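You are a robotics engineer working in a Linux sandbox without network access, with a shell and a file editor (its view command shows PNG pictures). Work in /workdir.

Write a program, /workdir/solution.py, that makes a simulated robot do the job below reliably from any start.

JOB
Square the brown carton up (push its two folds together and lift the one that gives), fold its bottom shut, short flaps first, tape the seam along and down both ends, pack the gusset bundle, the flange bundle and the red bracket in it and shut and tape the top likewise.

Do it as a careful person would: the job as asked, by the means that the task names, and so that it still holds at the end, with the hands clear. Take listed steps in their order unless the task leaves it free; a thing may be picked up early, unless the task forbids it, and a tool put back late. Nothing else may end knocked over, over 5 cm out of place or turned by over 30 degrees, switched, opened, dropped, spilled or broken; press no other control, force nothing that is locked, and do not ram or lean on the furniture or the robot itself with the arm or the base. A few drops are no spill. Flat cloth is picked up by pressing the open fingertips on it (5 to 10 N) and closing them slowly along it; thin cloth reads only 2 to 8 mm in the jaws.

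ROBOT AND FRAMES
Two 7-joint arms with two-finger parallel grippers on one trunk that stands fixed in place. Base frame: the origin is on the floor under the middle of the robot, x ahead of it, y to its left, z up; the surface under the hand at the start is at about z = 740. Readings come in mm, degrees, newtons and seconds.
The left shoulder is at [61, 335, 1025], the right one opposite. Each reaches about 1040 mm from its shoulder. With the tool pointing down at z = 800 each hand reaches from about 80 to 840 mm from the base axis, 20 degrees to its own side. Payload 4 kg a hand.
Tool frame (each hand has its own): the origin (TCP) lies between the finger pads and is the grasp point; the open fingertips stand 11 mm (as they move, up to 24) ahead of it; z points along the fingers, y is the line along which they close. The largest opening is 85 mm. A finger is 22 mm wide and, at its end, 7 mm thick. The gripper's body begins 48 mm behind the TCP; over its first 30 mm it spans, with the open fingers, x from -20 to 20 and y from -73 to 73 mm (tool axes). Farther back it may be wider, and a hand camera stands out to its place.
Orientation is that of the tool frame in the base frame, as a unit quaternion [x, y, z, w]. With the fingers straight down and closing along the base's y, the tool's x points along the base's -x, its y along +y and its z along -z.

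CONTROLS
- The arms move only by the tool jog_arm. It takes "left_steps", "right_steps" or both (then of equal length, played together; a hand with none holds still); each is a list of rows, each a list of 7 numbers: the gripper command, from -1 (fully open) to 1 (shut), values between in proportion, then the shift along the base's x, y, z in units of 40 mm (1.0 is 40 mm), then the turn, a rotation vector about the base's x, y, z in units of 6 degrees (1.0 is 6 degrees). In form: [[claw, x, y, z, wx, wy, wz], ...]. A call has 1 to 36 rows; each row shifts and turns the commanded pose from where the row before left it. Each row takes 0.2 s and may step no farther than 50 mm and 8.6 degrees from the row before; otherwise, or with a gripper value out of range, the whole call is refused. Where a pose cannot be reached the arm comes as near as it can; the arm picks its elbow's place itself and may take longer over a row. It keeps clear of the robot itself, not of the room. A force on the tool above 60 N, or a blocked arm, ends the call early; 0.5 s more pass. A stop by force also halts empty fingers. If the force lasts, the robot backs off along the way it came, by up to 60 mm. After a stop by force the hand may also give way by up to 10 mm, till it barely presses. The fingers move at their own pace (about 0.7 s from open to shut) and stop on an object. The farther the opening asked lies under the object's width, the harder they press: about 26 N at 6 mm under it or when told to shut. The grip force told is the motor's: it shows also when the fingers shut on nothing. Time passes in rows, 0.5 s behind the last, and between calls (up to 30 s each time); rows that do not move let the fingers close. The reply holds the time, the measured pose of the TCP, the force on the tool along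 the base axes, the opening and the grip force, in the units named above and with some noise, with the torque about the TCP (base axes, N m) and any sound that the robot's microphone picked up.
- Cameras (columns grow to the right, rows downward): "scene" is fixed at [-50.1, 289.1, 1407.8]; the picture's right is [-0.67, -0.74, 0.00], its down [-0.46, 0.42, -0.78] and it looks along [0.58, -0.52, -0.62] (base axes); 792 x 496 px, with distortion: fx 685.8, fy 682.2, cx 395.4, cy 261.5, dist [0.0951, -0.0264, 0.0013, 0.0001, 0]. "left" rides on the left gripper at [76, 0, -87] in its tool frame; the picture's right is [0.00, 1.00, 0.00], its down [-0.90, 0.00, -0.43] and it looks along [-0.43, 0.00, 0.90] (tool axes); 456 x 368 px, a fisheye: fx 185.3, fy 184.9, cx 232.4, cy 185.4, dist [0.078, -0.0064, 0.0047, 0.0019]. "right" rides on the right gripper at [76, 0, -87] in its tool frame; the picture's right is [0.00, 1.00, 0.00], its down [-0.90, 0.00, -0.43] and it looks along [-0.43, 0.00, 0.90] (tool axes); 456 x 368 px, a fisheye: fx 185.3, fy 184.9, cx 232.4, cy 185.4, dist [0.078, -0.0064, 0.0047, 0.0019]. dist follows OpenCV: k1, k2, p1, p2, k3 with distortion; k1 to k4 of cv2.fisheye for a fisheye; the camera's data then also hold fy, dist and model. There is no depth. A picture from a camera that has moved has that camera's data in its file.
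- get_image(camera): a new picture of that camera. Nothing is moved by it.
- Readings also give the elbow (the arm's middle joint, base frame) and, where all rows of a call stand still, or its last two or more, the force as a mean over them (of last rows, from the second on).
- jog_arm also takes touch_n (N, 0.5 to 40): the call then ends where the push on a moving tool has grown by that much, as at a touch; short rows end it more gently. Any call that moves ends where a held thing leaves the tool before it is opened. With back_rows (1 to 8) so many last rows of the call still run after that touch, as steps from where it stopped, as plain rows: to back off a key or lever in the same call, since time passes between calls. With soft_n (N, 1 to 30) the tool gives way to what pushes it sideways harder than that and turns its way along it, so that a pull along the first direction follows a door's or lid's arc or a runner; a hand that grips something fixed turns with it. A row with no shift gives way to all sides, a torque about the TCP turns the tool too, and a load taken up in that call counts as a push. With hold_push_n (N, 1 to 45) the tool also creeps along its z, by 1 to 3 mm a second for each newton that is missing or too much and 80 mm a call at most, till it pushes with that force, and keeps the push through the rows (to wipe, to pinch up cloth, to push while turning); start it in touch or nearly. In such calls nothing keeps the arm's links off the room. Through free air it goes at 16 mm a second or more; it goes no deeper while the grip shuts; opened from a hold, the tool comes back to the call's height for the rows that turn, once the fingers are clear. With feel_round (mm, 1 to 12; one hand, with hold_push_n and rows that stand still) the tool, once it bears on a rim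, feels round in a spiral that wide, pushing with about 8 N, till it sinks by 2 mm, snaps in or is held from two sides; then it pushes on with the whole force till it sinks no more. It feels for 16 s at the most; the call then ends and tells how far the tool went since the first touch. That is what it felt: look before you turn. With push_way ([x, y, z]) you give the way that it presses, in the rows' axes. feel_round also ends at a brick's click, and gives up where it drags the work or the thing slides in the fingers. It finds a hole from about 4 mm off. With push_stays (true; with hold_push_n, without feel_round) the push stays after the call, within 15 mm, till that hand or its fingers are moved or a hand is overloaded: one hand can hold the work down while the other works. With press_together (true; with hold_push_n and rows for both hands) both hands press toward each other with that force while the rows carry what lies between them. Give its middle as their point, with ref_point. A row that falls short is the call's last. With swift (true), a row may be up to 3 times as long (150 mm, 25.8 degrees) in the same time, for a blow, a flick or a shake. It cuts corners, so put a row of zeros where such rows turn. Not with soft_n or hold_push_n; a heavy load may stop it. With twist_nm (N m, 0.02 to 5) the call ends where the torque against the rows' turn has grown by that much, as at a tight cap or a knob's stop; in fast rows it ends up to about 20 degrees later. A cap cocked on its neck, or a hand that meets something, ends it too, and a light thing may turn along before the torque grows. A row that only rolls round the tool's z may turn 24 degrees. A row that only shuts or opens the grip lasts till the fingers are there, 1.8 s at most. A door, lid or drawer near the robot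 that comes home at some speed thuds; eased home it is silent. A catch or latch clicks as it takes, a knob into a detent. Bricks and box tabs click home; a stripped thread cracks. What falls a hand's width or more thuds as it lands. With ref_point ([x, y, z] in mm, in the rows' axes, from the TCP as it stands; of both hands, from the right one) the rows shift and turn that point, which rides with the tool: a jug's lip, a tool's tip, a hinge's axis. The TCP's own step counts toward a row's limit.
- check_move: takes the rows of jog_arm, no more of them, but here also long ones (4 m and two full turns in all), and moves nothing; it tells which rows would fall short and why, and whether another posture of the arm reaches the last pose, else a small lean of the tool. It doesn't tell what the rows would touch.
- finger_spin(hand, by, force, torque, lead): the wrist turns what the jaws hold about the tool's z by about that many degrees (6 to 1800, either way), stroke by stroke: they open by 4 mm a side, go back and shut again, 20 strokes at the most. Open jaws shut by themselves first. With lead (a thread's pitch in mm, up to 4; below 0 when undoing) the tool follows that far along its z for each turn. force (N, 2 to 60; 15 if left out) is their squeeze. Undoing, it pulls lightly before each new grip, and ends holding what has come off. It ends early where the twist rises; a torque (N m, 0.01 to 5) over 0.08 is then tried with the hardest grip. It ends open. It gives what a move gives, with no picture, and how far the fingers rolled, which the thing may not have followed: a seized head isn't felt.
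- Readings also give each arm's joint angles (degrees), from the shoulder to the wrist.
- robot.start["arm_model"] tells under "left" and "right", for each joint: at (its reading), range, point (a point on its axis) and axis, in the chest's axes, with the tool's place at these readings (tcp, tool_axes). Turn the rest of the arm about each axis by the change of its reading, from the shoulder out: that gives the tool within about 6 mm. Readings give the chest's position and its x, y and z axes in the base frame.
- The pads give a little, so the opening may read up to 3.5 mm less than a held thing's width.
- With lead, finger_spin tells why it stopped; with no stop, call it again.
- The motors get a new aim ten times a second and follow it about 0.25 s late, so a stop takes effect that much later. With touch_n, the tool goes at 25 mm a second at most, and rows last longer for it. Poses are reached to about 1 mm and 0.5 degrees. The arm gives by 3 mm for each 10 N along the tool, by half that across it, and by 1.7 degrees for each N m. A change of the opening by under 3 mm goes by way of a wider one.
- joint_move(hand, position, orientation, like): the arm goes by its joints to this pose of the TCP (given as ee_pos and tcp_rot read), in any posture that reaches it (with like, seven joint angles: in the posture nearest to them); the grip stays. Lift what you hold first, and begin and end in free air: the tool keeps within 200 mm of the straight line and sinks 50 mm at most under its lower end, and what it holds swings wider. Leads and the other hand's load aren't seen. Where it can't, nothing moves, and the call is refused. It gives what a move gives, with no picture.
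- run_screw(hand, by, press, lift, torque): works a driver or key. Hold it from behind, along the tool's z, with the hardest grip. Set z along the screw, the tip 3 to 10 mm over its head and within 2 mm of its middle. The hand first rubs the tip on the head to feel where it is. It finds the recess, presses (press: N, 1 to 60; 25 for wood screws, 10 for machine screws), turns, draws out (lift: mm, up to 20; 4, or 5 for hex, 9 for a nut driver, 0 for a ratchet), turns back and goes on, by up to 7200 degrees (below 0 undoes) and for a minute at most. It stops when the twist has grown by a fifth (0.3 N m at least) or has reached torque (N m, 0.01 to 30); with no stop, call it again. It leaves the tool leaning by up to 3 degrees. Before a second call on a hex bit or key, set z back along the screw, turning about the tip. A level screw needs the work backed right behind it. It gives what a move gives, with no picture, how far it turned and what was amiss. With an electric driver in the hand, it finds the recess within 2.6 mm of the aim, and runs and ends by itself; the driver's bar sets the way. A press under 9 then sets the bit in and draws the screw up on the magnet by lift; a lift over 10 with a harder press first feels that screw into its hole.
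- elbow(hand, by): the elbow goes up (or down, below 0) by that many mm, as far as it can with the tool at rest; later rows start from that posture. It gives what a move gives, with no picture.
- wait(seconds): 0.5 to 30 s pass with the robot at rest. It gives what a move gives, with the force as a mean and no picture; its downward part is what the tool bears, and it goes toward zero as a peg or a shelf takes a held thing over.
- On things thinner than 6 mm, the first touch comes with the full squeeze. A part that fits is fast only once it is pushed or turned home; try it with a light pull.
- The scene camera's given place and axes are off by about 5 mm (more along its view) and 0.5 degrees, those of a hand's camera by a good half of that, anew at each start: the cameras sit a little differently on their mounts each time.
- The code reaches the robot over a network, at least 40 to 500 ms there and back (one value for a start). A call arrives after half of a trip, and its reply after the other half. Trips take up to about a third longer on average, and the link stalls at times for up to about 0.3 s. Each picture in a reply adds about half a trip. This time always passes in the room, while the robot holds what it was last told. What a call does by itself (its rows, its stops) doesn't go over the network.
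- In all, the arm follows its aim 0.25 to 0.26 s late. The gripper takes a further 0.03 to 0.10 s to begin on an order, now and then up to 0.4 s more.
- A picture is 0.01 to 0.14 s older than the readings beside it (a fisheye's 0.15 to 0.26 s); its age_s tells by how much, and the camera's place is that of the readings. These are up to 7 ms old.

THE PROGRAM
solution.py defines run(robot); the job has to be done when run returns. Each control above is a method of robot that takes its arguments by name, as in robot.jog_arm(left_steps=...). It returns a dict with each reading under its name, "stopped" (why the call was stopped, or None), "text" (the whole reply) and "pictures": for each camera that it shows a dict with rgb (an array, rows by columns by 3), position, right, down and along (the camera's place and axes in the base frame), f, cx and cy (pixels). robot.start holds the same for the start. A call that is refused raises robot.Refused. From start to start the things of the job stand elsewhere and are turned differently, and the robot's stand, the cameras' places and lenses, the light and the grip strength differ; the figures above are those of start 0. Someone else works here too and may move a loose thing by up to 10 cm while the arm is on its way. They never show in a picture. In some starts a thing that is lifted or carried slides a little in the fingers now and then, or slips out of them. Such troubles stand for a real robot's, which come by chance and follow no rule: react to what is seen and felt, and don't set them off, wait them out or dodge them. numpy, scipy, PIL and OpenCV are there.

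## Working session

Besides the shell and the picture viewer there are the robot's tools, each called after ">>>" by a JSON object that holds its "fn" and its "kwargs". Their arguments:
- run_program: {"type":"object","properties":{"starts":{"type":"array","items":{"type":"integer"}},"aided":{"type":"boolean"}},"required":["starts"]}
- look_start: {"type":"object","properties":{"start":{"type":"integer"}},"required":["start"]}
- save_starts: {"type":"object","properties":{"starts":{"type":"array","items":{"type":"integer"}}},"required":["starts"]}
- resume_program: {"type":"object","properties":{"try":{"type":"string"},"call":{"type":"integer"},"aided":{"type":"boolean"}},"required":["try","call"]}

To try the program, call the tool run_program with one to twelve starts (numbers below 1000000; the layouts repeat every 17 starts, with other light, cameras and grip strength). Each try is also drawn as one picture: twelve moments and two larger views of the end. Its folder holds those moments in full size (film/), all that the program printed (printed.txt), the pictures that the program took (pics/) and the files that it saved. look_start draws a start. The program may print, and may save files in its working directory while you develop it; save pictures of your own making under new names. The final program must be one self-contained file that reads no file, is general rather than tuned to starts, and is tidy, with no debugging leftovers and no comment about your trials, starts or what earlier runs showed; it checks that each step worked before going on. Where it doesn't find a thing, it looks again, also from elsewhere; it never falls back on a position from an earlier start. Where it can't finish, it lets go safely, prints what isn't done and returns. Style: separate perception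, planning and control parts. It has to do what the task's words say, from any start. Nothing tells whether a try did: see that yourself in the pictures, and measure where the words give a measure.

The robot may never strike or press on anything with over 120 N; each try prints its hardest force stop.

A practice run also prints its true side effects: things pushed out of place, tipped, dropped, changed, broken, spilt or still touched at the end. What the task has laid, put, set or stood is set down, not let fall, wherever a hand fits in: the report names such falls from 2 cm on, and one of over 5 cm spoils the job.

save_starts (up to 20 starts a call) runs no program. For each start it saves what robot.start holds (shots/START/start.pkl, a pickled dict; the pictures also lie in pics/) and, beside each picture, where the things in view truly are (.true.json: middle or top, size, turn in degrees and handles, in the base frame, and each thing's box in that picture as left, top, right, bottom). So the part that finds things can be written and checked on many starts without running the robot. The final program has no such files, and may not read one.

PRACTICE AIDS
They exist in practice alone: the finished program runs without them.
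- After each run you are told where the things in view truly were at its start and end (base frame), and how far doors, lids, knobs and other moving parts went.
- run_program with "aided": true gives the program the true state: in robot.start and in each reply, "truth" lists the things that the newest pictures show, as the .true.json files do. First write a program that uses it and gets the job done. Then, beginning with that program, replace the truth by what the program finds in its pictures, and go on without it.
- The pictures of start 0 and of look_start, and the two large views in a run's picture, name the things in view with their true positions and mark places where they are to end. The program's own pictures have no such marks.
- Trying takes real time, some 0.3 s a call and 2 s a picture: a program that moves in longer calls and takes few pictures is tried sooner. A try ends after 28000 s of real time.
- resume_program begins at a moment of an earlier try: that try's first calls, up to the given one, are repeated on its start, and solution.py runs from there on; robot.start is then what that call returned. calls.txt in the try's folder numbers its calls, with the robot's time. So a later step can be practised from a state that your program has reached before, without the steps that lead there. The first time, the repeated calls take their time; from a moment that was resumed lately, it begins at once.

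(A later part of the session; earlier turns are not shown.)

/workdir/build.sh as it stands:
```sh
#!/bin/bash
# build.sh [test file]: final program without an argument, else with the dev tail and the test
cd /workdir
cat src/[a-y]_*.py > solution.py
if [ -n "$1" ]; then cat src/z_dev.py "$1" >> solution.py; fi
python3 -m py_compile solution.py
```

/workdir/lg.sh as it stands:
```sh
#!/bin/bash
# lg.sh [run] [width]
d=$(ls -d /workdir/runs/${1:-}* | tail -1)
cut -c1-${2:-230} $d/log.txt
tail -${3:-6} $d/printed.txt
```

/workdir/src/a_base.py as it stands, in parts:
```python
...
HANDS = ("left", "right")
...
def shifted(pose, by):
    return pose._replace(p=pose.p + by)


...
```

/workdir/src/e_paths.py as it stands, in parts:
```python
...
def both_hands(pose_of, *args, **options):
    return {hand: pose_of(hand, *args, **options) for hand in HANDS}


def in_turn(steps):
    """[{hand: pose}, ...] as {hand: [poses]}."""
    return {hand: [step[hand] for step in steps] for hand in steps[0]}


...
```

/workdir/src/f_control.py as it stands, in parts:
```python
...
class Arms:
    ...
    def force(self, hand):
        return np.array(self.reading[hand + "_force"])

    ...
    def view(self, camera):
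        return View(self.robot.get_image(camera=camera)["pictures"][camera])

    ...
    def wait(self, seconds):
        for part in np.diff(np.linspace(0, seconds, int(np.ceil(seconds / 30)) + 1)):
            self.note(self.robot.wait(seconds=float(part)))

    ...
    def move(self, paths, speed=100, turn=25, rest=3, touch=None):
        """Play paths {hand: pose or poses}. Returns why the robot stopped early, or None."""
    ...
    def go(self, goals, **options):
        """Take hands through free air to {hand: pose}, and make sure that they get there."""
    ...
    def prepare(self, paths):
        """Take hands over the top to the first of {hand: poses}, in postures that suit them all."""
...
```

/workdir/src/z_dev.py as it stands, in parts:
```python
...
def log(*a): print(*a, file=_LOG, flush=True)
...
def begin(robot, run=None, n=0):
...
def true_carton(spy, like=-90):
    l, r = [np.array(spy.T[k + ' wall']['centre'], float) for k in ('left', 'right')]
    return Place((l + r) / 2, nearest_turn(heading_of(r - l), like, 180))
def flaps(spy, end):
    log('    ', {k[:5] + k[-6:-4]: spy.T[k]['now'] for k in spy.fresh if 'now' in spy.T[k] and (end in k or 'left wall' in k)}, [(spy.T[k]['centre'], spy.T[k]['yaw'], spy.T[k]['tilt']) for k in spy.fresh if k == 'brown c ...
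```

```bash
cd /workdir; cat t.py; echo -----; cat tp.py; echo -----; cat cam.py; echo ----; cat crop.py mont.py; ls runs | tail -20; ls shots/0 shots/0/pics 2>/dev/null
```

```text
def run(robot):
    spy,arms=begin(robot,49,240); c=true_carton(spy); L='left'
    for k,along,tips,slot,tilt in (('flange bundle',0,5,-55,-18),('red bracket',0,12,0,0)):
        g=spy.T[k]; pl=Place(np.array([*g['centre'][:2],745.]),86); R=axes(-Z,pl.along)
        pick=Pose(pl.at(along,0,tips+22.5),R,72)
        Rc=rot(c.across,-tilt)@axes(-Z,c.across); put=Pose(c.at(slot,-18,-42+tips+22.5),Rc)
        over=Pose(c.at(slot*.3,-18,190),Rc); lift=shifted(pick,Z*210)._replace(gap=None)
        arms.prepare({L:[shifted(pick,Z*90),pick,lift,over,put]})
        arms.move({L:pick},speed=80); arms.grip(L,30,rest=5); arms.move({L:lift},speed=150); arms.view(L); log(spy.T[k])
        arms.go({L:over}); arms.view(L); log(true_carton(spy)); assert true_carton(spy).agrees(c,6,3)
        arms.move({L:Pose(c.at(slot*.5,-18,80),Rc)},speed=100); arms.move({L:shifted(put,Z*22)},speed=60)
        arms.move({L:shifted(put,-Z*8)},speed=25,touch=5); arms.view('scene')
        arms.move({L:shifted(arms.aim[L],Z*1)._replace(gap=60)},rest=4); arms.move({L:shifted(arms.aim[L],-Rc[:,2]*60)},speed=60); arms.move({L:over},speed=150); arms.view(L); log(spy.T[k],true_carton(spy))
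    c=true_carton(spy)
    F=lambda a,**k: both_hands(on_short_flap,c,a,**k)
    angs=(0,15,30,45,60,75,90,105,120,130)
    arms.prepare(in_turn([{h:shifted(p,Z*110) for h,p in F(0,off=20).items()},F(0,off=20)]+[F(a) for a in angs]))
    arms.go(F(0,off=15))
    arms.move(in_turn([F(a) for a in angs]),speed=60)
    for a in (134,138): arms.move(F(a),speed=60); arms.view('left'); flaps(spy,'top')
    arms.wait(60)
    arms.move(in_turn([F(a) for a in (120,100,80)]),speed=60); arms.view('left'); flaps(spy,'top'); arms.wait(20); arms.view('left'); flaps(spy,'top')
-----
from st import *
class Tp:
    def __init__(t,c,G,o,s): t.c,t.G,t.o,t.s=c,G,np.array(o,float),s; t.B=np.array([s,np.cross(Z,s),Z])
    def P(t,a,z): return t.o+t.s*a+Z*z
    def rep(t): c=t.c; log('      roller',t.B@(roller(c,t.G)-t.o),'F',t.B@(c.force('right')+Z*4.3),'L',t.B@c.force('left'),c.joints('right')[[3,5]])
    def gun(t,*L,**kw):
        t.c.go(right=[gun_pose(t.P(a,z),al,t.s,t.G) for a,z,al in L],**dict(dict(speed=30,turn=15,hold=3,tag=str(L[-1])),**kw)); t.rep()
    def by(t,a,z,push,way,dal=0,speed=30,hold=2):
        c=t.c; p,R=c.cmd['right']; r=p+R@t.G[1].T@(ROLLER-t.G[0]); n=max(1,int(abs(dal)/3)); L=[]
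        for k in range(1,n+1):
            Q=rot(t.B[1],-dal*k/n); L.append((r+(t.s*a+Z*z)*k/n+Q@(p-r),Q@R))
        c.go(right=L,speed=speed,turn=15,hold=hold,hold_push_n=push,push_way=[float(v) for v in way],tag=f'by {a} {z} {dal} {push}'); t.rep()
-----
import numpy as np, json, cv2
from PIL import Image
def load(path):
    d=json.load(open(path.replace('.png','.json')))
    d={k:(np.array(v,float) if isinstance(v,list) else v) for k,v in d.items()}
    d['rgb']=np.array(Image.open(path).convert('RGB')); return d
def project(pic,P):
    P=np.asarray(P,float); q=P-pic['position']
    x,y,z=q@pic['right'],q@pic['down'],q@pic['along']
    k=pic['dist']
    if pic['model']=='fisheye':
        r=np.hypot(x,y)+1e-9; th=np.arctan2(r,z); t2=th*th
        td=th*(1+t2*(k[0]+t2*(k[1]+t2*(k[2]+t2*k[3]))))
        a,b=x/r*td,y/r*td
    else:
        z=np.maximum(z,1); a,b=x/z,y/z; r2=a*a+b*b
        s=1+r2*(k[0]+r2*(k[1]+r2*k[4]))
        a,b=a*s+2*k[2]*a*b+k[3]*(r2+2*a*a), b*s+k[2]*(r2+2*b*b)+2*k[3]*a*b
    return np.stack([pic['f']*a+pic['cx'],pic['fy']*b+pic['cy']],-1)
def ray(pic,uv):
    uv=np.asarray(uv,float); a=(uv[...,0]-pic['cx'])/pic['f']; b=(uv[...,1]-pic['cy'])/pic['fy']; k=pic['dist']
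    if pic['model']=='fisheye':
        td=np.hypot(a,b)+1e-9; th=td.copy()
        for _ in range(12):
            t2=th*th; th=td/(1+t2*(k[0]+t2*(k[1]+t2*(k[2]+t2*k[3]))))
        x,y,z=a/td*np.sin(th),b/td*np.sin(th),np.cos(th)
    else:
        x,y=a.copy(),b.copy()
        for _ in range(12):
            r2=x*x+y*y; s=1+r2*(k[0]+r2*(k[1]+r2*k[4]))
            x,y=(a-2*k[2]*x*y-k[3]*(r2+2*x*x))/s,(b-k[2]*(r2+2*y*y)-2*k[3]*x*y)/s
        z=np.ones_like(x)
    d=x[...,None]*pic['right']+y[...,None]*pic['down']+z[...,None]*pic['along']
    return d/np.linalg.norm(d,axis=-1,keepdims=True)
def ortho(pic,o,ex,ey,xr,yr,res=1.0):
    xs=np.arange(xr[0],xr[1],res); ys=np.arange(yr[0],yr[1],res)
    P=np.asarray(o,float)+xs[None,:,None]*np.asarray(ex,float)+ys[:,None,None]*np.asarray(ey,float)
    uv=project(pic,P).astype(np.float32)
    return cv2.remap(pic['rgb'],uv[...,0],uv[...,1],cv2.INTER_CUBIC)
def grid(img,xr,yr,res,step=20):
    img=img.copy(); ov=img.copy()
    for x in range(int(np.ceil(xr[0]/step))*step,int(xr[1]),step):
        c=int(round((x-xr[0])/res)); cv2.line(ov,(c,0),(c,img.shape[0]),(0,255,255),1)
    for y in range(int(np.ceil(yr[0]/step))*step,int(yr[1]),step):
        c=int(round((y-yr[0])/res)); cv2.line(ov,(0,c),(img.shape[1],c),(0,255,255),1)
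    img=cv2.addWeighted(img,.75,ov,.25,0)
    for x in range(int(np.ceil(xr[0]/step))*step,int(xr[1]),step):
        cv2.putText(img,str(x),(int((x-xr[0])/res)+1,10),0,.35,(255,255,0),1)
    for y in range(int(np.ceil(yr[0]/step))*step,int(yr[1]),step):
        cv2.putText(img,str(y),(1,int((y-yr[0])/res)-1),0,.35,(255,255,0),1)
    return img
----
import sys,glob
from PIL import Image
d=sorted(glob.glob('/workdir/runs/*'))[-1]
cam=sys.argv[1]; box=tuple(map(int,sys.argv[2:6])); sc=float(sys.argv[6]); cols=int(sys.argv[7]) if len(sys.argv)>7 else 3
fs=sorted(glob.glob(f'{d}/pics/*_{cam}.png'))
if len(sys.argv)>8: fs=eval('fs['+sys.argv[8]+']')
ims=[Image.open(f).crop(box) for f in fs]; ims=[i.resize((int(i.width*sc),int(i.height*sc)),Image.LANCZOS) for i in ims]
w,h=ims[0].size; W=Image.new('RGB',(w*min(cols,len(ims)),h*((len(ims)+cols-1)//cols)))
for k,i in enumerate(ims): W.paste(i,(k%cols*w,k//cols*h))
W.save('/workdir/v/m.png'); print([f.split('/')[-1] for f in fs])
import sys
from PIL import Image, ImageDraw
import os
def mont(files,out,cols=3,scale=1.0):
    ims=[Image.open(f).convert('RGB') for f in files]
    ims=[im.resize((int(im.width*scale),int(im.height*scale)),Image.LANCZOS) for im in ims]
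    w=max(i.width for i in ims); h=max(i.height for i in ims)
    rows=(len(ims)+cols-1)//cols
    W=Image.new('RGB',(w*min(cols,len(ims)),h*rows))
    for i,(im,f) in enumerate(zip(ims,files)):
        ImageDraw.Draw(im).text((3,3),os.path.basename(f),fill=(255,255,0))
        W.paste(im,((i%cols)*w,(i//cols)*h))
    W.save(out)
if __name__=='__main__':
    mont(sys.argv[3:],'/workdir/v/m.png',int(sys.argv[1]),float(sys.argv[2]))
031_start10
032_start10
033_start14
034_start14
035_start10
036_start10
037_start10
038_start10
039_start10
040_start10
041_start10
042_start10
043_start10
044_start10
045_start10
046_start10
047_start10
048_start10
049_start10
050_start10
shots/0:
pics
start.pkl

shots/0/pics:
000_left.json
000_left.png
000_left.true.json
000_right.json
000_right.png
000_right.true.json
000_scene.json
000_scene.png
000_scene.true.json
```

```bash
cd /workdir; ls runs/050_start10 runs/050_start10/pics | head -40; ./lg.sh 050 200 | tail -22; python3 mont.py 3 1.0 $(ls runs/050_start10/pics/*left.png | tail -6)
```

```text
runs/050_start10:
calls.txt
film
film.png
log.txt
pics
printed.txt
solution.py
st

runs/050_start10/pics:
295_left.json
295_left.png
302_left.json
302_left.png
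304_left.json
304_left.png
309_scene.json
309_scene.png
313_left.json
313_left.png
321_left.json
321_left.png
323_left.json
323_left.png
328_scene.json
328_scene.png
332_left.json
332_left.png
339_left.json
339_left.png
341_left.json
341_left.png
347_left.json
347_left.png
349_left.json
349_left.png
[274] run 577s | l [425 -160 979] F[-0.2 -0.7 0.2] g60/0 q[43 48 -27 50 20 86 -63] 
[275] pic left
{'name': 'red bracket', 'centre': [423.0, -160.0, 762.0], 'size': [80.0, 48.0, 36.0], 'yaw': 0.0, 'tilt': 0, 'foot_top_z': [744.0, 780.0]} Place(origin=array([ 443.5, -159. ,  790. ]), yaw=np.float64(
[276] run 578s | l [413 -143 1050] F[0.1 0.7 -1.2] g60/0 q[43 43 -27 45 18 94 -62] 
[277] run 584s | l [447 -5 1051] F[0.2 -1.1 0.4] g0/28 q[15 20 -18 87 -17 61 -114] | r [441 -313 1050] F[0.1 -0.2 -0.5] g0/22 q[-30 15 -17 95 -21 77 -71] 
[278] run 585s | l [446 -4 1016] F[-0.4 -0.2 0. ] g0/28 q[15 22 -18 92 -18 56 -111] | r [440 -313 1016] F[-0.2 -0.1 0.1] g0/22 q[-32 16 -19 100 -20 72 -70] 
[279] run 587s | l [445 -10 906] F[0.4 -0.5 0.3] g0/28 q[14 31 -20 102 -19 38 -106] | r [442 -308 907] F[0.1 -0.8 0.3] g0/23 q[-30 26 -18 110 -21 52 -64] 
[280] run 592s | l [446 -91 827] F[1.4 -2.4 1.7] g0/25 q[26 42 -17 97 -19 27 -110] | r [442 -228 826] F[1.3 1.2 3.2] g0/25 q[-20 35 -22 118 -25 33 -67] 
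[281] run 593s | l [446 -88 823] F[0.3 -2.9 2. ] g0/25 q[25 43 -18 98 -19 27 -110] | r [442 -231 823] F[-1. 1.4 1.1] g0/25 q[-21 35 -22 117 -24 32 -67] 
[282] pic left
     {'rightp ': 134.9, 'left p ': 133.3, 'left t ': 90.0, 'frontp ': -1.5, 'back p ': 0.1} [([521.0, -160.0, 790.0], -91.0, 90)]
[283] run 595s | l [446 -86 821] F[0. -2. 0.9] g0/25 q[25 43 -18 98 -19 26 -110] | r [442 -233 821] F[0.2 2.2 1.2] g0/25 q[-21 36 -22 118 -25 32 -66] 
[284] pic left
     {'rightp ': 138.2, 'left p ': 137.0, 'left t ': 90.0, 'frontp ': -1.5, 'back p ': 0.1} [([521.0, -160.0, 790.0], -91.0, 90)]
[285] run wait 626s | l [446 -86 822] F[-1.1 -1.4 0.7] g0/25 q[25 43 -18 98 -19 26 -110] | r [442 -233 821] F[-0.5 2.6 0.5] g0/25 q[-21 36 -22 118 -25 32 -66] 
[286] run wait 656s | l [446 -86 822] F[-0.2 -1.3 1.4] g0/25 q[25 43 -18 98 -19 26 -110] | r [442 -233 821] F[0. 2.5 0.7] g0/25 q[-21 36 -22 118 -25 32 -66] 
[287] run 659s | l [444 -101 872] F[0.6 -0.3 -0.5] g0/28 q[27 38 -16 94 -17 34 -115] | r [441 -218 871] F[1.4 0.3 -0.4] g0/23 q[-18 28 -21 115 -24 40 -71] 
[288] pic left
     {'rightp ': 83.8, 'left p ': 83.1, 'back p ': 0.1, 'frontp ': -1.4, 'left t ': 90.0} [([521.0, -160.0, 790.0], -91.0, 90)]
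[289] run wait 680s | l [444 -101 872] F[-0.2 -0.7 -0.6] g0/28 q[27 38 -16 94 -17 34 -115] | r [441 -218 871] F[-0.3 0.2 0.7] g0/23 q[-18 28 -21 115 -24 40 -71] 
[290] pic left
     {'rightp ': 83.8, 'left p ': 83.1, 'back p ': 0.1, 'left t ': 90.0, 'frontp ': -1.4} [([521.0, -160.0, 790.0], -91.0, 90)]
```

View /workdir/v/m.png

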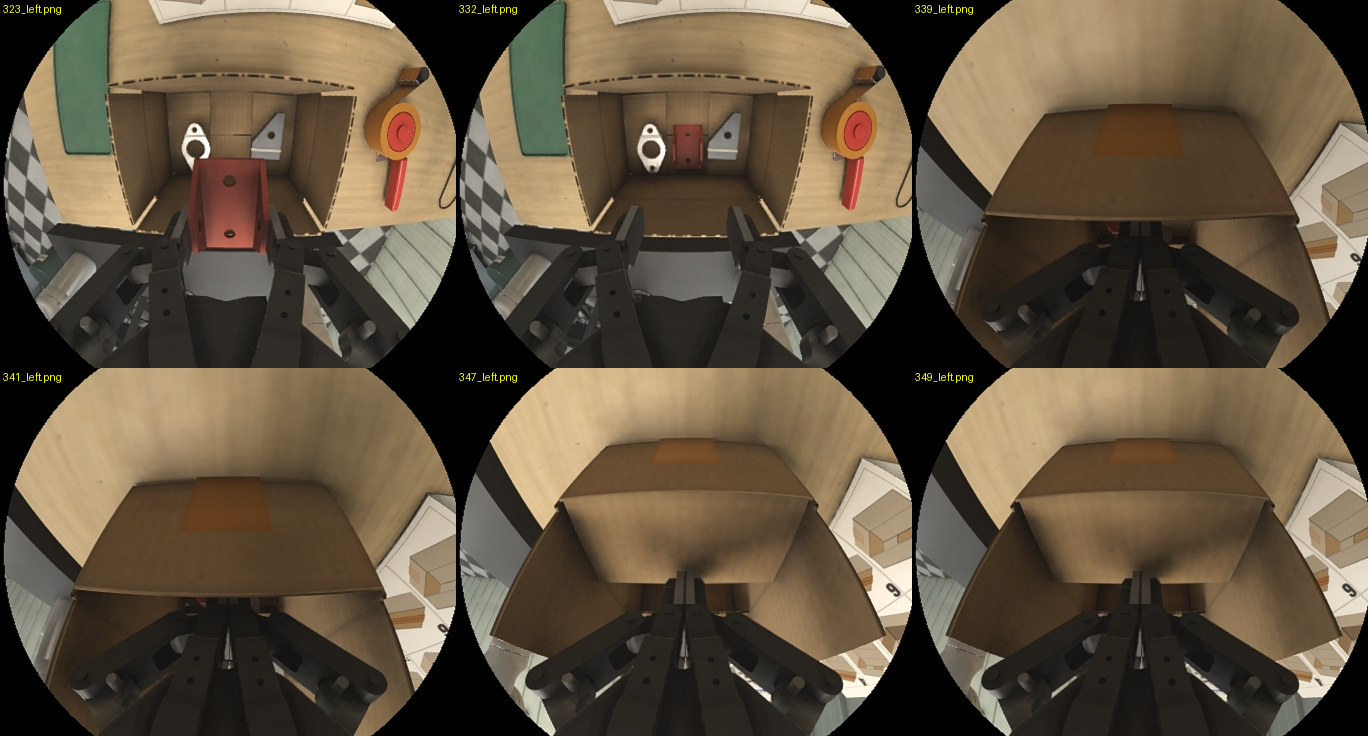

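View /workdir/start0/pics/000_scene.png

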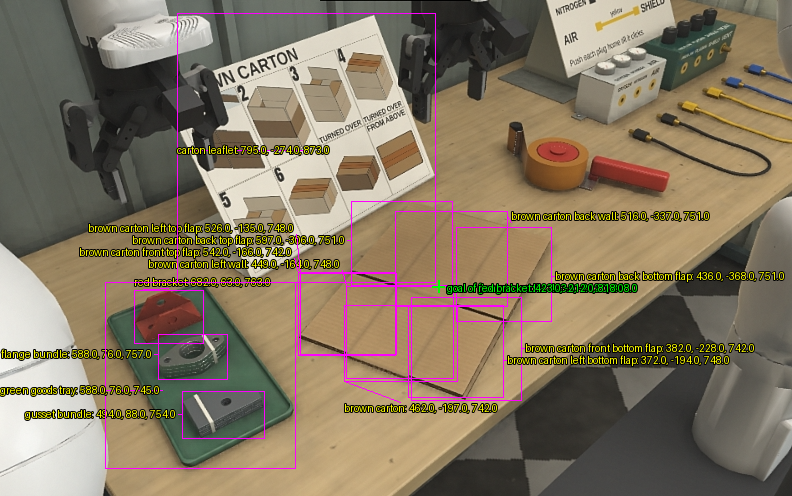

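```bash
cd /workdir; cat > t.py <<'EOF'
def run(robot):
    spy,arms=begin(robot,50,284); c=true_carton(spy); L='left'
    F=lambda a,**k: both_hands(on_short_flap,c,a,**k)
    for a in (142,146,149,152):
        arms.move(F(a),speed=40); arms.view('left'); flaps(spy,'top')
        if max(np.linalg.norm(arms.force(h)) for h in HANDS)>14: break
    log({k:spy.T[k]['centre'] for k in ('gusset bundle','flange bundle','red bracket')})
    arms.wait(25)
    arms.move(in_turn([F(a) for a in (135,120,100,80)]),speed=60); arms.view('left'); flaps(spy,'top')
    arms.move({h:shifted(arms.aim[h],Z*110) for h in HANDS},speed=150)
    G=lambda a,**k: both_hands(on_long_flap,c,a,**k)
    angs=(0,15,30,45,60,75,90,96)
    arms.prepare(in_turn([{h:shifted(p,Z*90) for h,p in G(0,off=22).items()},G(0,off=22)]+[G(a) for a in angs]))
    arms.go(G(0,off=18))
    for a in angs[1:]: arms.move(G(a),speed=60,touch=15)
    arms.view('scene'); flaps(spy,'top')
    arms.wait(20)
    arms.move(in_turn([G(a) for a in (80,60,45)]),speed=60)
    arms.move({h:shifted(arms.aim[h],Z*110) for h in HANDS},speed=150); arms.view('left'); flaps(spy,'top')
EOF
./build.sh t.py
```

```text
(no output)
```

>>> {"fn": "resume_program", "kwargs": {"try": "050", "call": 284, "aided": true}}

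```text
refused: try: one of 039_start10, 040_start10, 041_start10, 042_start10, 043_start10, 044_start10, 045_start10, 046_start10, 047_start10, 048_start10, 049_start10, 050_start10
```

```bash
cd /workdir; ./lg.sh 051 200
```

```text
ls: cannot access '/workdir/runs/051*': No such file or directory
cut: /log.txt: No such file or directory
tail: cannot open '/printed.txt' for reading: No such file or directory
```

>>> {"fn": "resume_program", "kwargs": {"try": "050_start10", "call": 284, "aided": true}}

```text
start 10: the program ran to its end; ended at 676 s after 28 calls; force stops 0; side effects: none; picture: runs/051_start10/film.png
truly, at the start (base frame, mm): brown carton middle [458.0, -94.0, 742.0], turned -76.0 degrees; gusset bundle middle [661.0, 126.0, 754.0], turned 86.0 degrees; brown carton inside top [417.0, -104.0, 818.0], turned -76.0 degrees; flange bundle middle [567.0, 133.0, 757.0], turned 86.0 degrees; red bracket middle [472.0, 140.0, 763.0], turned 86.0 degrees; brown carton back wall middle [494.0, -240.0, 751.0], turned to 178.0 degrees (shut 90.0, open 0.0); brown carton back bottom flap middle [410.0, -260.0, 751.0], turned to 0.0 degrees (shut 90.0, open 0.0); green goods tray middle [567.0, 133.0, 745.0], turned 86.0 degrees; brown carton back top flap middle [577.0, -219.0, 751.0], turned to 0.0 degrees (shut 90.0, open 0.0); brown carton front bottom flap middle [374.0, -115.0, 742.0], turned to 0.0 degrees (shut 90.0, open 0.0); carton leaflet middle [754.0, -243.0, 873.0], turned -85.0 degrees; brown carton left wall middle [449.0, -60.0, 748.0], turned to 2.0 degrees (shut 90.0, open 0.0); brown carton front top flap middle [542.0, -74.0, 742.0], turned to 0.0 degrees (shut 90.0, open 0.0); brown carton left bottom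 flap middle [369.0, -80.0, 748.0], turned to 0.0 degrees (shut 90.0, open 0.0); red tape gun middle [450.0, -487.0, 769.0], turned 13.0 degrees; brown carton left top flap middle [530.0, -40.0, 748.0], turned to 0.0 degrees (shut 90.0, open 0.0)
truly, at the end (base frame, mm): brown carton middle [521.0, -160.0, 790.0], turned -91.0 degrees; gusset bundle middle [446.0, -220.0, 756.0], turned -2.0 degrees; flange bundle middle [425.0, -98.0, 759.0], turned -1.0 degrees; red bracket middle [423.0, -160.0, 761.0], turned 0.0 degrees; brown carton front top flap middle [490.0, -159.0, 861.0], turned to 53.4 degrees (shut 90.0, open 0.0); brown carton back top flap middle [398.0, -158.0, 861.0], turned to 53.3 degrees (shut 90.0, open 0.0); brown carton right top flap middle [443.0, -233.0, 833.0], turned to 92.1 degrees (shut 90.0, open 0.0); brown carton left top flap middle [445.0, -85.0, 836.0], turned to 87.9 degrees (shut 90.0, open 0.0); brown carton back wall middle [367.0, -158.0, 790.0], turned to 90.1 degrees (shut 90.0, open 0.0); brown carton left wall middle [445.0, -47.0, 790.0], turned to 89.9 degrees (shut 90.0, open 0.0); brown carton front bottom flap middle [483.0, -159.0, 742.0], turned to 90.0 degrees (shut 90.0, open 0.0); brown carton back bottom flap middle [405.0, -158.0, 742.0], turned to 90.0 degrees (shut 90.0, open 0.0); brown carton right bottom flap middle [443.0, -233.0, 745.0], turned to 89.7 degrees (shut 90.0, open 0.0); brown carton left bottom flap middle [445.0, -85.0, 745.0], turned to 89.7 degrees (shut 90.0, open 0.0); carton leaflet middle [754.0, -243.0, 873.0], turned -85.0 degrees; red tape gun middle [445.0, -488.0, 769.0], turned 13.0 degrees
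truly, parts that move: brown carton back wall turns from 90 (shut) to 0 (open) degrees: 178 at the start, 90 to 178 on the way, 90.1 at the end; brown carton back bottom flap turns from 90 (shut) to 0 (open) degrees: 0 at the start, 0 to 90.4 on the way, 90 at the end; brown carton back top flap turns from 90 (shut) to 0 (open) degrees: 0 at the start, 0 to 90.4 on the way, 53.3 at the end; brown carton front bottom flap turns from 90 (shut) to 0 (open) degrees: 0 at the start, 0 to 90.4 on the way, 90 at the end; brown carton left wall turns from 90 (shut) to 0 (open) degrees: 2 at the start, 2 to 90 on the way, 89.9 at the end; brown carton front top flap turns from 90 (shut) to 0 (open) degrees: 0 at the start, -2.4 to 90.4 on the way, 53.4 at the end; brown carton left bottom flap turns from 90 (shut) to 0 (open) degrees: 0 at the start, 0 to 92.5 on the way, 89.7 at the end; brown carton left top flap turns from 90 (shut) to 0 (open) degrees: 0 at the start, 0 to 144.9 on the way, 87.9 at the end
```

```bash
cd /workdir; ./lg.sh 051 200
```

```text
[285] run 596s | l [446 -83 819] F[-1. -1.2 1. ] g0/25 q[24 43 -18 98 -18 26 -109] | r [442 -236 818] F[1. 2. 2.2] g0/25 q[-21 36 -22 118 -24 32 -66] 
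[286] pic left
     {'rightp ': 142.9, 'left p ': 141.0, 'left t ': 90.0, 'back p ': 0.1, 'frontp ': -1.5} [([521.0, -160.0, 790.0], -91.0, 90)]
[287] run 598s | l [445 -80 816] F[-0.5 -2.2 1.8] g0/25 q[24 43 -18 99 -18 25 -109] | r [442 -239 815] F[-0.5 1.8 1. ] g0/25 q[-22 36 -22 118 -24 32 -66] 
[288] pic left
     {'rightp ': 146.7, 'left p ': 144.6, 'left t ': 90.0, 'frontp ': -1.5, 'back p ': 0.1} [([521.0, -160.0, 790.0], -91.0, 90)]
[289] run 600s | l [445 -80 816] F[0.1 -5.3 3.5] g0/25 q[23 43 -19 99 -19 25 -108] | r [442 -242 813] F[-1.1 0.9 1.2] g0/25 q[-22 37 -22 118 -24 32 -65] 
[290] pic left
     {'rightp ': 149.9, 'left p ': 144.7, 'left t ': 90.0, 'back p ': 0.1, 'frontp ': -1.5} [([521.0, -160.0, 790.0], -91.0, 90)]
[291] run 601s | l [445 -80 816] F[0.1 -7.8 5.1] g0/25 q[23 43 -19 100 -19 25 -108] | r [442 -243 812] F[-0.7 3.1 0.9] g0/25 q[-22 37 -22 118 -24 32 -65] 
[292] pic left
     {'rightp ': 151.5, 'left p ': 144.7, 'left t ': 90.0, 'back p ': 0.1, 'frontp ': -1.5} [([521.0, -160.0, 790.0], -91.0, 90)]
{'gusset bundle': [446.0, -220.0, 756.0], 'flange bundle': [425.0, -98.0, 759.0], 'red bracket': [423.0, -160.0, 762.0]}
[293] run wait 627s | l [446 -79 816] F[0.3 -7.6 5.4] g0/25 q[23 43 -19 100 -19 24 -108] | r [442 -243 812] F[-1.4 3.7 1.9] g0/25 q[-22 37 -22 118 -24 32 -65] 
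[294] run 630s | l [445 -100 872] F[-0.2 0.3 0.4] g0/28 q[27 38 -16 94 -17 34 -115] | r [442 -218 871] F[-0.3 -0.1 0. ] g0/22 q[-18 28 -21 115 -24 40 -72] 
[295] pic left
     {'left p ': 88.0, 'rightp ': 92.2, 'back p ': 0.1, 'frontp ': -1.4, 'left t ': 90.0} [([521.0, -160.0, 790.0], -91.0, 90)]
[296] run 632s | l [444 -102 981] F[0. 0.3 0.2] g0/28 q[29 30 -14 85 -16 50 -120] | r [442 -218 981] F[-0.2 -0.1 0.4] g0/22 q[-19 17 -21 106 -22 59 -80] 
[297] run 633s | l [444 -100 1049] F[0.8 0.7 -0.3] g0/28 q[30 26 -13 78 -15 61 -124] | r [442 -218 1049] F[-0.3 0.3 -0.6] g0/22 q[-19 13 -20 98 -22 71 -84] 
[298] run 634s | l [336 -148 1049] F[0.5 -0.2 0.3] g0/28 q[19 18 -30 105 -42 32 -104] | r [552 -168 1049] F[0.1 0.4 -0.1] g0/23 q[-22 31 -24 84 -35 71 -77] 
[299] run 636s | l [334 -146 1009] F[0.4 -0.5 0. ] g0/28 q[17 22 -34 110 -47 25 -96] | r [551 -168 1010] F[1.1 -0.1 0.7] g0/23 q[-22 34 -24 88 -36 66 -73] 
[300] run 638s | l [339 -146 920] F[0. 0.3 0. ] g0/28 q[10 38 -47 115 -55 7 -78] | r [548 -170 920] F[-0.3 -0.4 -0.9] g0/22 q[-22 41 -24 95 -37 55 -63] 
[301] run 640s | l [369 -148 918] F[-4.8 3.3 0.9] g0/28 q[12 38 -40 111 -53 13 -79] | r [517 -170 918] F[5.9 0.5 -2.1] g0/22 q[-25 38 -26 102 -39 51 -60] 
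[302] run 642s | l [383 -148 913] F[-5.8 1.6 1.2] g0/28 q[12 39 -38 109 -52 15 -79] | r [503 -170 913] F[5.6 1. -0.3] g0/22 q[-26 38 -27 105 -40 50 -59] 
[303] run 644s | l [396 -149 905] F[-5.5 2.1 2.5] g0/28 q[12 41 -38 107 -51 16 -78] | r [490 -170 905] F[5.9 0.9 2.6] g0/22 q[-27 38 -27 108 -40 48 -56] 
[304] run 646s | l [406 -149 896] F[-4.7 1.4 3.5] g0/28 q[12 42 -37 106 -51 16 -77] | r [480 -169 895] F[5.2 1. 3.9] g0/22 q[-27 38 -28 110 -42 46 -54] 
[305] run 647s | l [414 -149 882] F[-3.7 1.1 5.3] g0/28 q[11 45 -38 106 -51 14 -75] | r [473 -169 881] F[3.3 0.4 6.1] g0/22 q[-28 40 -28 112 -42 44 -52] 
[306] run 649s | l [417 -150 867] F[-2. 1.3 5.8] g0/25 q[10 48 -40 106 -51 12 -73] | r [470 -169 866] F[1.6 -1.7 4.9] g0/25 q[-28 42 -28 113 -43 42 -50] 
[307] run 651s | l [417 -149 864] F[-2.1 2.6 9. ] g0/25 q[10 48 -40 106 -51 11 -73] | r [470 -170 864] F[1.1 -3.1 10.7] g0/25 q[-28 42 -28 113 -43 41 -49] 
[308] pic scene
     {'back p ': 90.4, 'frontp ': 90.4, 'rightp ': 92.1, 'left p ': 90.9, 'left t ': 90.0} [([521.0, -160.0, 790.0], -91.0, 90)]
[309] run wait 671s | l [417 -149 864] F[-1.7 2.1 9.1] g0/25 q[10 48 -40 106 -51 11 -72] | r [470 -169 864] F[0.4 -2. 10.3] g0/25 q[-28 42 -28 113 -43 41 -49] 
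[310] run 674s | l [400 -150 904] F[0. 0.8 0.5] g0/28 q[12 41 -38 107 -50 15 -80] | r [487 -169 904] F[0.5 -0.3 1.3] g0/22 q[-26 38 -27 108 -41 48 -56] 
[311] run 676s | l [399 -149 1016] F[-0.2 -0.7 0.2] g0/28 q[18 26 -27 100 -43 33 -96] | r [487 -171 1013] F[-0.2 -0.3 0.5] g0/22 q[-27 26 -27 100 -38 63 -68] 
[312] pic left
     {'frontp ': 53.4, 'back p ': 53.3, 'rightp ': 92.1, 'left p ': 87.9, 'left t ': 89.9} [([521.0, -160.0, 790.0], -91.0, 90)]
```

```bash
cd /workdir; for n in 016 017 020 021 035 036; do echo "=== $n"; sed -n '/^def run/,$p' runs/${n}_*/solution.py | cut -c1-260; done
```

```text
=== 016
def run(robot):
    c=setup(robot)
    c.restore(15,17); c.pic('scene')
    o=(np.array(c.T['brown carton']['centre'])+c.T['back wall']['centre'])/2
    cx=heading(c.T['brown carton']['yaw']); g=opening(55)
    def both(o,cx,roll,tilt,half): return {h:(*side_hand(h,o,cx,roll,tilt,half),g) for h in('left','right')}
    for h in('left','right'): jmove(c,h,*side_hand(h,o+Z*60,cx,0,30,150))
    c.go(**both(o,cx,0,30,125),hold=3,tag='beside'); c.pic('scene')
    c.go(**both(o,cx,0,30,110),speed=30,hold=3,tag='touch'); state(c)
    c.go(**both(o,cx,0,30,105),speed=30,hold=3,tag='squeeze'); state(c)
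    c.go(**both(o+Z*30,cx,0,25,105),speed=60,hold=3,tag='lift'); c.pic('scene'); state(c)
    o2=np.array([450,-140,900.]); cx2=-Y
    c.go(**both(o2,cx2,0,10,105),speed=60,turn=20,hold=3,tag='carry'); state(c)
    for r in (30,60,90):
        c.go(**both(o2,cx2,r,0,105),speed=60,turn=30,hold=3,tag=f'roll {r}'); c.pic('scene'); state(c)
    o2[2]=868
    c.go(**both(o2,cx2,90,0,105),speed=40,hold=3,tag='down'); state(c)
    o2[2]=861
    c.go(**both(o2,cx2,90,0,105),speed=20,hold=3,tag='down'); state(c)
    c.go(**both(o2,cx2,90,0,135),speed=40,hold=3,tag='off'); c.pic('scene'); state(c)
    log(c.joints('left'),c.joints('right'))
    for k,v in c.T.items():
        if 'wall' in k or 'flap' in k: log(k,v['centre'],v['pivot'],v['axis'],v['now'])
=== 017
def run(robot):
    c=setup(robot); c.restore(15,17); c.pic('scene')
    o=(np.array(c.T['brown carton']['centre'])+c.T['back wall']['centre'])/2
    cx=heading(c.T['brown carton']['yaw']); o=o-Z*8
    c.go(right=both(o+Z*150,cx,0,45,150)['right'],speed=150)
    c.go(**both(o,cx,0,45,140),speed=100,hold=1)
    c.go(**both(o,cx,0,45,120),hold=3,tag='beside'); c.pic('scene')
    c.go(**both(o,cx,0,45,110),speed=30,hold=3,tag='touch'); state(c)
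    c.go(**both(o,cx,0,45,105),speed=30,hold=3,tag='squeeze'); state(c)
    c.go(**both(o+Z*30,cx,0,40,105),speed=60,hold=3,tag='lift'); c.pic('scene'); state(c)
    o2=np.array([450,-140,900.]); cx2=-Y
    c.go(**both(o2,cx2,0,20,105),speed=60,turn=20,hold=3,tag='carry'); state(c)
    for r,t in ((30,10),(60,1),(90,1)):
        c.go(**both(o2,cx2,r,t,105),speed=60,turn=30,hold=3,tag=f'roll {r}'); c.pic('scene'); state(c); log(c.joints('left'),c.joints('right'))
    o2[2]=868
    c.go(**both(o2,cx2,90,1,105),speed=40,hold=3,tag='down'); state(c)
    o2[2]=861
    c.go(**both(o2,cx2,90,1,105),speed=20,hold=3,tag='down'); state(c)
    c.go(**both(o2,cx2,90,1,135),speed=40,hold=3,tag='off'); c.pic('scene'); state(c)
    log(c.joints('left'),c.joints('right'))
    parts(c,'wall','flap')
=== 020
def run(robot):
    c=setup(robot); c.restore(18,50); c.pic('scene')
    o,cx=standing(c); log(o,cx)
    def S(a,**k): return {h:short_pose(h,o,cx,a,r=50,lean=np.interp(a,[120,160],[25,8]),**k) for h in H}
    def path(angs):
        P=[S(a) for a in angs]; return {h:[p[h] for p in P] for h in H}
    def release(): c.go(**path([125,110,90,65]),speed=80,hold=3); flaps(c)
    c.wait(15); release()
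    for top in (150,160,170):
        c.go(**path([90,110,125,140,top]),speed=60,hold=3,tag=f'top {top}'); flaps(c)
        if top==160: c.pic('scene')
        c.go(**path([140]),speed=60); release()
    c.wait(20); flaps(c)
    c.go(**{h:(c.cmd[h][0]+Z*110,) for h in H},hold=2); c.pic('scene'); flaps(c)
=== 021
def run(robot):
    c=setup(robot); c.restore(20,66); c.pic('scene')
    o,cx=standing(c); log(o,cx)
    def P(a,up=0,**k):
        d={h:long_pose(h,o,cx,a,**k) for h in H}
        return {h:(d[h][0]+Z*up,*d[h][1:]) for h in H}
    c.go(**P(0,up=90,out=15),hold=2,tag='above')
    c.go(**P(0,out=15),hold=2,tag='ready')
    for a in (0,15,30,45,60,75,85,92,98):
        c.go(**P(a,along=max(0,a-45)*.6),speed=60,hold=3,tag=f'a={a}'); flaps(c)
        if a==45: c.pic('scene')
        if np.linalg.norm(c.force('left'))>20: break
    c.pic('scene'); c.wait(20)
    for a in (80,60,45,30,15):
        c.go(**P(a,along=max(0,a-45)*.6),speed=60,hold=3,tag=f'a={a}'); flaps(c)
    c.go(**{h:(c.cmd[h][0]+Z*80,) for h in H},hold=2); c.pic('scene'); flaps(c)
=== 035
def run(robot):
    c=setup(robot); c.restore(21,88)
    o,cx=standing(c); log(o,cx)
    turn_carton(c,o,-91,np.array([412,-215,864.]),-148)
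    c.go(left=(np.array([430,50,1080.]),),right=(np.array([400,-400,1060.]),),hold=2); c.pic('scene'); flaps(c); log(standing(c),c.joints('left'),c.joints('right'))
    R=frame(-Z,X); jmove(c,'right',np.array([420,-520,1020.]),R); c.pic('right')
    G=take_gun(c)
=== 036
def run(robot):
    c=setup(robot); c.restore(35,109); G=grasp_truth(c)
    o,s=standing(c); s=heading(-148); log(o,s,roller(c,G))
    P=lambda a,z:o+s*a+Z*z
    p,R=c.cmd['right']
    c.go(right=(p+Z*120,R),hold=2); log(c.joints('right'))
    p1,R1=gun_pose(P(-20,150)+np.cross(Z,s)*140,70,s,G)
    c.go(right=(p1,R1),hold=2,turn=30); log(c.joints('right'),roller(c,G)); grasp_truth(c)
    c.go(right=gun_pose(P(-150,140),80,s,G),hold=2,turn=30); log(c.joints('right'),roller(c,G))
    c.go(right=gun_pose(P(-145,10),89,s,G),hold=2,turn=30); log(c.joints('right'),roller(c,G))
    c.pic('scene'); G=grasp_truth(c)
    p,R,g=hold_pose(o,s,70,0,90,85)
    jmove(c,'left',p,R)
    c.to(left=hold_pose(o,s,70,0,70,85))
    c.go(left=hold_pose(o,s,70,0,-18,85),speed=50,hold=3,tag='hold'); c.pic('scene'); flaps(c); c.pic('left'); c.pic('right'); log(c.joints('left'))
```

```bash
cd /workdir; for n in 041 042 043 044 045 048 049; do echo "=== $n"; sed -n '/^def run/,$p' runs/${n}_*/solution.py | cut -c1-260; done
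```

```text
=== 041
def run(robot):
    c=setup(robot); c.restore(39,148); G=grasp_truth(c)
    o=np.array([412,-215.,864]); s=heading(-148); t=Tp(c,G,o+s*6.6-Z*4.3,s); t.o=o; t.P=lambda a,z:o+s*(a-6.6)+Z*(z+4.3)
    F=lambda: t.B@(c.force('right')+Z*4.3)
    t.gun((115,55,25),(124,54,22),(129,50,20),(129,40,20)); a=124
    for z in (40,40,40,30,15,0,-15,-30):
        t.gun((a,z,20)); a+=float(np.clip((F()[0]-5.5)*.6,-2.5,2.5))
    c.pic('scene')
    for al in (35,44,48,52,55,58,61):
        t.gun((a,-30,al)); a+=float(np.clip((F()[0]-4.5)*.8,-2.5,3))
        if c.last.get('heard') and 'snap' in c.last['heard']: break
    t.gun((a+25,-30,al)); c.pic('right'); t.gun((a+40,0,30),speed=80); c.pic('right'); t.gun((a+40,60,30),speed=80);  c.pic('right'); grasp_truth(c)
=== 042
def run(robot):
    c=setup(robot); c.restore(41,154); G=grasp_truth(c)
    o=np.array([412,-215.,864]); s=heading(-148); t=Tp(c,G,o,s); t.P=lambda a,z:o+s*(a-6.6)+Z*(z+4.3)
    F=lambda: t.B@(c.force('right')+Z*4.3)
    a=122; t.gun((a,-4,20))
    for al in (35,40,43,46,49,52,55,58):
        t.gun((a,-6,al)); a+=float(np.clip((F()[0]-5)*.8,-2.5,3)); grasp_truth(c)
        if c.last.get('heard') and 'snap' in c.last['heard']: break
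    t.gun((a+25,-6,al)); c.pic('right'); t.gun((a+40,0,30),speed=80); c.pic('right'); t.gun((a+40,-30,20),speed=80);  c.pic('right'); grasp_truth(c)
=== 043
def run(robot):
    c=setup(robot); c.restore(42,166); G=grasp_truth(c)
    o=np.array([413,-216.,864]); s=heading(-148); t=Tp(c,G,o,s); n=t.B[1]
    p,R,g=hold_pose(o,s,0,0,50,85); c.go(left=[(p,R,g),(p-n*100+Z*60,R,g)],speed=80,hold=2)
    t.gun((165,90,40),speed=150); c.cmd['right']=c.pose('right')
    og=np.array([450,-487,769.]); Rg=rot(Z,13); tip=np.array([152,-50,-29.]); T=og+Rg@tip
    def pose(k): Ra=Rg@rot(Y,k); return gun_at(T-Ra@tip,Ra,G)
    p,R=pose(28)
    c.go(right=gun_pose(o+s*100+n*170+Z*100,45,s,G),hold=2); log(c.joints('right'))
    c.to(right=(p+Z*140,R),turn=30); log(c.joints('right')); c.pic('right')
    c.to(right=(p+Z*15,R)); c.go(right=(p,R),speed=30,hold=3); c.go(right=(p-Z*2,R,opening(20)),hold=4)
    for k in (20,10,4,0): c.go(right=(pose(k)[0],R),speed=50,hold=2); grasp_truth(c)
    p=pose(0)[0]
    c.go(right=(p,R,opening(45)),hold=3); c.go(right=[(p-R[:,2]*60,R),(p+Z*220,R)],hold=2); c.pic('right'); log(c.T['red tape gun'])
    for h,w in end_hands(o,s,135,150).items(): jmove(c,h,w[0],w[1])
    turn_carton(c,o,-148,np.array([440,-160,864.]),-90); c.pic('scene'); log(standing(c))
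=== 044
def run(robot):
    c=setup(robot); c.restore(43,180)
    o=np.array([413,-214.5,864]); s=heading(-148)
    c.go(right=(c.cmd['right'][0]+Z*50,),hold=1)
    fly(c,**end_hands(o,s,135,150))
    o1=np.array([440,-160,864.])
    turn_carton(c,o,-148,o1,-90); c.pic('scene'); o,cx=standing(c); log(o,cx)
    fly(c,**both(o+Z*110,cx,0,35,150))
    c.to(**both(o,cx,0,35,135)); log(c.joints('left'),c.joints('right'))
    c.go(**both(o,cx,0,35,105),speed=30,hold=3,tag='squeeze')
    u=o+Z*65
    c.go(**both(u,cx,0,35,105),speed=60,hold=2,tag='lift'); c.pic('scene'); flaps(c)
    c.go(**stack([both(u,cx,0,t,105) for t in (25,15,5,1)]),speed=100,turn=25,hold=2); log(c.joints('left'),c.joints('right'))
    for r in (45,90,135,180):
        c.go(**stack([both(u,cx,r-k,0,105) for k in (30,15,0)]),speed=100,turn=30,hold=2,tag=f'roll {r}'); log(c.joints('left'),c.joints('right'))
    c.pic('scene'); flaps(c)
    c.go(**stack([both(u,cx,180,t,105) for t in (-5,-15,-25,-35)]),speed=100,turn=25,hold=2); log(c.joints('left'),c.joints('right'))
    for z in (830,800,793,789): c.go(**both([*o[:2],z],cx,180,-35,105),speed=80,hold=3,tag=str(z))
    log(c.joints('left'),c.joints('right')); c.pic('scene'); flaps(c,'top')
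    c.go(**both([*o[:2],790],cx,180,-35,135),speed=40,hold=2); c.to(**both([*o[:2],960],cx,180,-35,160)); c.pic('scene'); flaps(c,'top'); log(standing(c))
=== 045
def run(robot):
    c=setup(robot); c.restore(43,180)
    o=np.array([413,-214.5,864]); s=heading(-148)
    c.go(right=(c.cmd['right'][0]+Z*50,),hold=1)
    fly(c,**end_hands(o,s,135,120))
    o1=np.array([440,-160,864.])
    turn_carton(c,o,-148,o1,-90); c.pic('scene'); o,cx=standing(c); log(o,cx)
    fly(c,**both(o+Z*110,cx,0,35,150))
    c.to(**both(o,cx,0,35,135)); log(c.joints('left'),c.joints('right'))
    c.go(**both(o,cx,0,35,105),speed=30,hold=3,tag='squeeze')
    u=o+Z*65
    c.go(**both(u,cx,0,35,105),speed=60,hold=2,tag='lift'); c.pic('scene'); flaps(c)
    c.go(**stack([both(u,cx,0,t,105) for t in (25,15,5,1)]),speed=100,turn=25,hold=2); log(c.joints('left'),c.joints('right'))
    for r in (45,90,135,180):
        c.go(**stack([both(u,cx,r-k,0,105) for k in (30,15,0)]),speed=100,turn=30,hold=2,tag=f'roll {r}'); log(c.joints('left'),c.joints('right'))
    c.pic('scene'); flaps(c)
    c.go(**stack([both(u,cx,180,t,105) for t in (-5,-15,-25,-35)]),speed=100,turn=25,hold=2); log(c.joints('left'),c.joints('right'))
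    for z in (830,800,793,789): c.go(**both([*o[:2],z],cx,180,-35,105),speed=80,hold=3,tag=str(z))
    log(c.joints('left'),c.joints('right')); c.pic('scene'); flaps(c,'top')
    c.go(**both([*o[:2],790],cx,180,-35,135),speed=40,hold=2); c.to(**both([*o[:2],960],cx,180,-35,160)); c.pic('scene'); flaps(c,'top'); log(standing(c))
=== 048
def run(robot):
    spy,arms=begin(robot,45,188); c=Place(np.array([440.5,-160,864]),-90)
    up=c.moved(up=65); down=Place(np.array([440.5,-160,UPRIGHT]),-90)
    S=lambda c,half,roll,tilt: both_hands(clamp_from_side,c,half,20-roll,tilt)
    carry=[S(up,105,0,t) for t in (35,25,15,5,0)]+[S(up,105,r,0) for r in range(15,181,15)]+[S(up,105,180,t) for t in (-5,-15,-25,-35)]
    arms.prepare(in_turn([S(c.moved(up=90),150,0,35),S(c,135,0,35)]+carry+[S(down,105,180,-35),S(down.moved(up=170),160,180,-35)]))
    arms.go(S(c,135,0,35))
    arms.play(S(c,105,0,35),speed=30)
    arms.play(carry[0],speed=60); arms.view('scene'); flaps(spy,'top')
    for a,b in ((1,5),(5,11),(11,17),(17,21)): arms.play(in_turn(carry[a:b]),turn=30); arms.view('scene'); flaps(spy,'top')
    for z in (40,10,3,-1): arms.play(S(down.moved(up=z),105,180,-35),speed=80)
    arms.move(S(down,135,180,-35),speed=40); arms.go(S(down.moved(up=170),160,180,-35)); arms.view('scene'); flaps(spy,'top'); log(true_carton(spy))
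    for k in ('gusset bundle','flange bundle','red bracket'):
        g=spy.T[k]; pl=Place(np.array(g['centre'],float),nearest_turn(g['yaw'],0,180))
        R=axes(-Z,pl.along); arms.prepare({'left':[Pose(pl.at(0,0,150),R,85),Pose(pl.at(0,0,60),R)]}); arms.go({'left':Pose(pl.at(-10,0,60),R)}); arms.view('left')
=== 049
def run(robot):
    spy,arms=begin(robot,48,223); c=true_carton(spy); L='left'
    arms.go({'right':Pose(np.array([430,-430,1050.]),arms.aim['right'].R)})
    for k,along,tips,slot,tilt in (('gusset bundle',-25,5,55,18),('flange bundle',0,5,-55,-18),('red bracket',0,12,0,0)):
        g=spy.T[k]; pl=Place(np.array([*g['centre'][:2],745.]),86); R=axes(-Z,pl.along)
        pick=Pose(pl.at(along,0,tips+22.5),R,72)
        Rc=rot(c.across,-tilt)@axes(-Z,c.across); put=Pose(c.at(slot,-18,-42+tips+22.5),Rc)
        over=Pose(c.at(slot*.3,-18,190),Rc); lift=shifted(pick,Z*210)._replace(gap=None)
        arms.prepare({L:[shifted(pick,Z*90),pick,lift,over,put]})
        arms.move({L:pick},speed=80); arms.grip(L,30,rest=5); arms.move({L:lift},speed=150); arms.view(L); log(spy.T[k])
        arms.go({L:over}); arms.view(L)
        arms.move({L:Pose(c.at(slot*.5,-18,80),Rc)},speed=100); arms.move({L:shifted(put,Z*22)},speed=60)
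        arms.move({L:shifted(put,-Z*8)},speed=25,touch=5); arms.view('scene')
        arms.move({L:shifted(arms.aim[L],Z*1)._replace(gap=60)},rest=4); arms.move({L:shifted(arms.aim[L],-Rc[:,2]*60)},speed=60); arms.move({L:over},speed=150); arms.view(L); log(spy.T[k],true_carton(spy))
    c=true_carton(spy)
    F=lambda a,**k: both_hands(on_short_flap,c,a,**k)
    angs=(0,15,30,45,60,75,90,105,120,130)
    arms.go({L:shifted(F(0,off=25)[L],Z*130)})
    arms.prepare(in_turn([{h:shifted(p,Z*110) for h,p in F(0,off=20).items()},F(0,off=20)]+[F(a) for a in angs]))
    arms.go(F(0,off=15))
    for a in (30,60,90,110,120,130,135,140):
        arms.move(in_turn([F(a-15),F(a)] if a<100 else [F(a)]),speed=60); arms.view('scene'); flaps(spy,'top')
```

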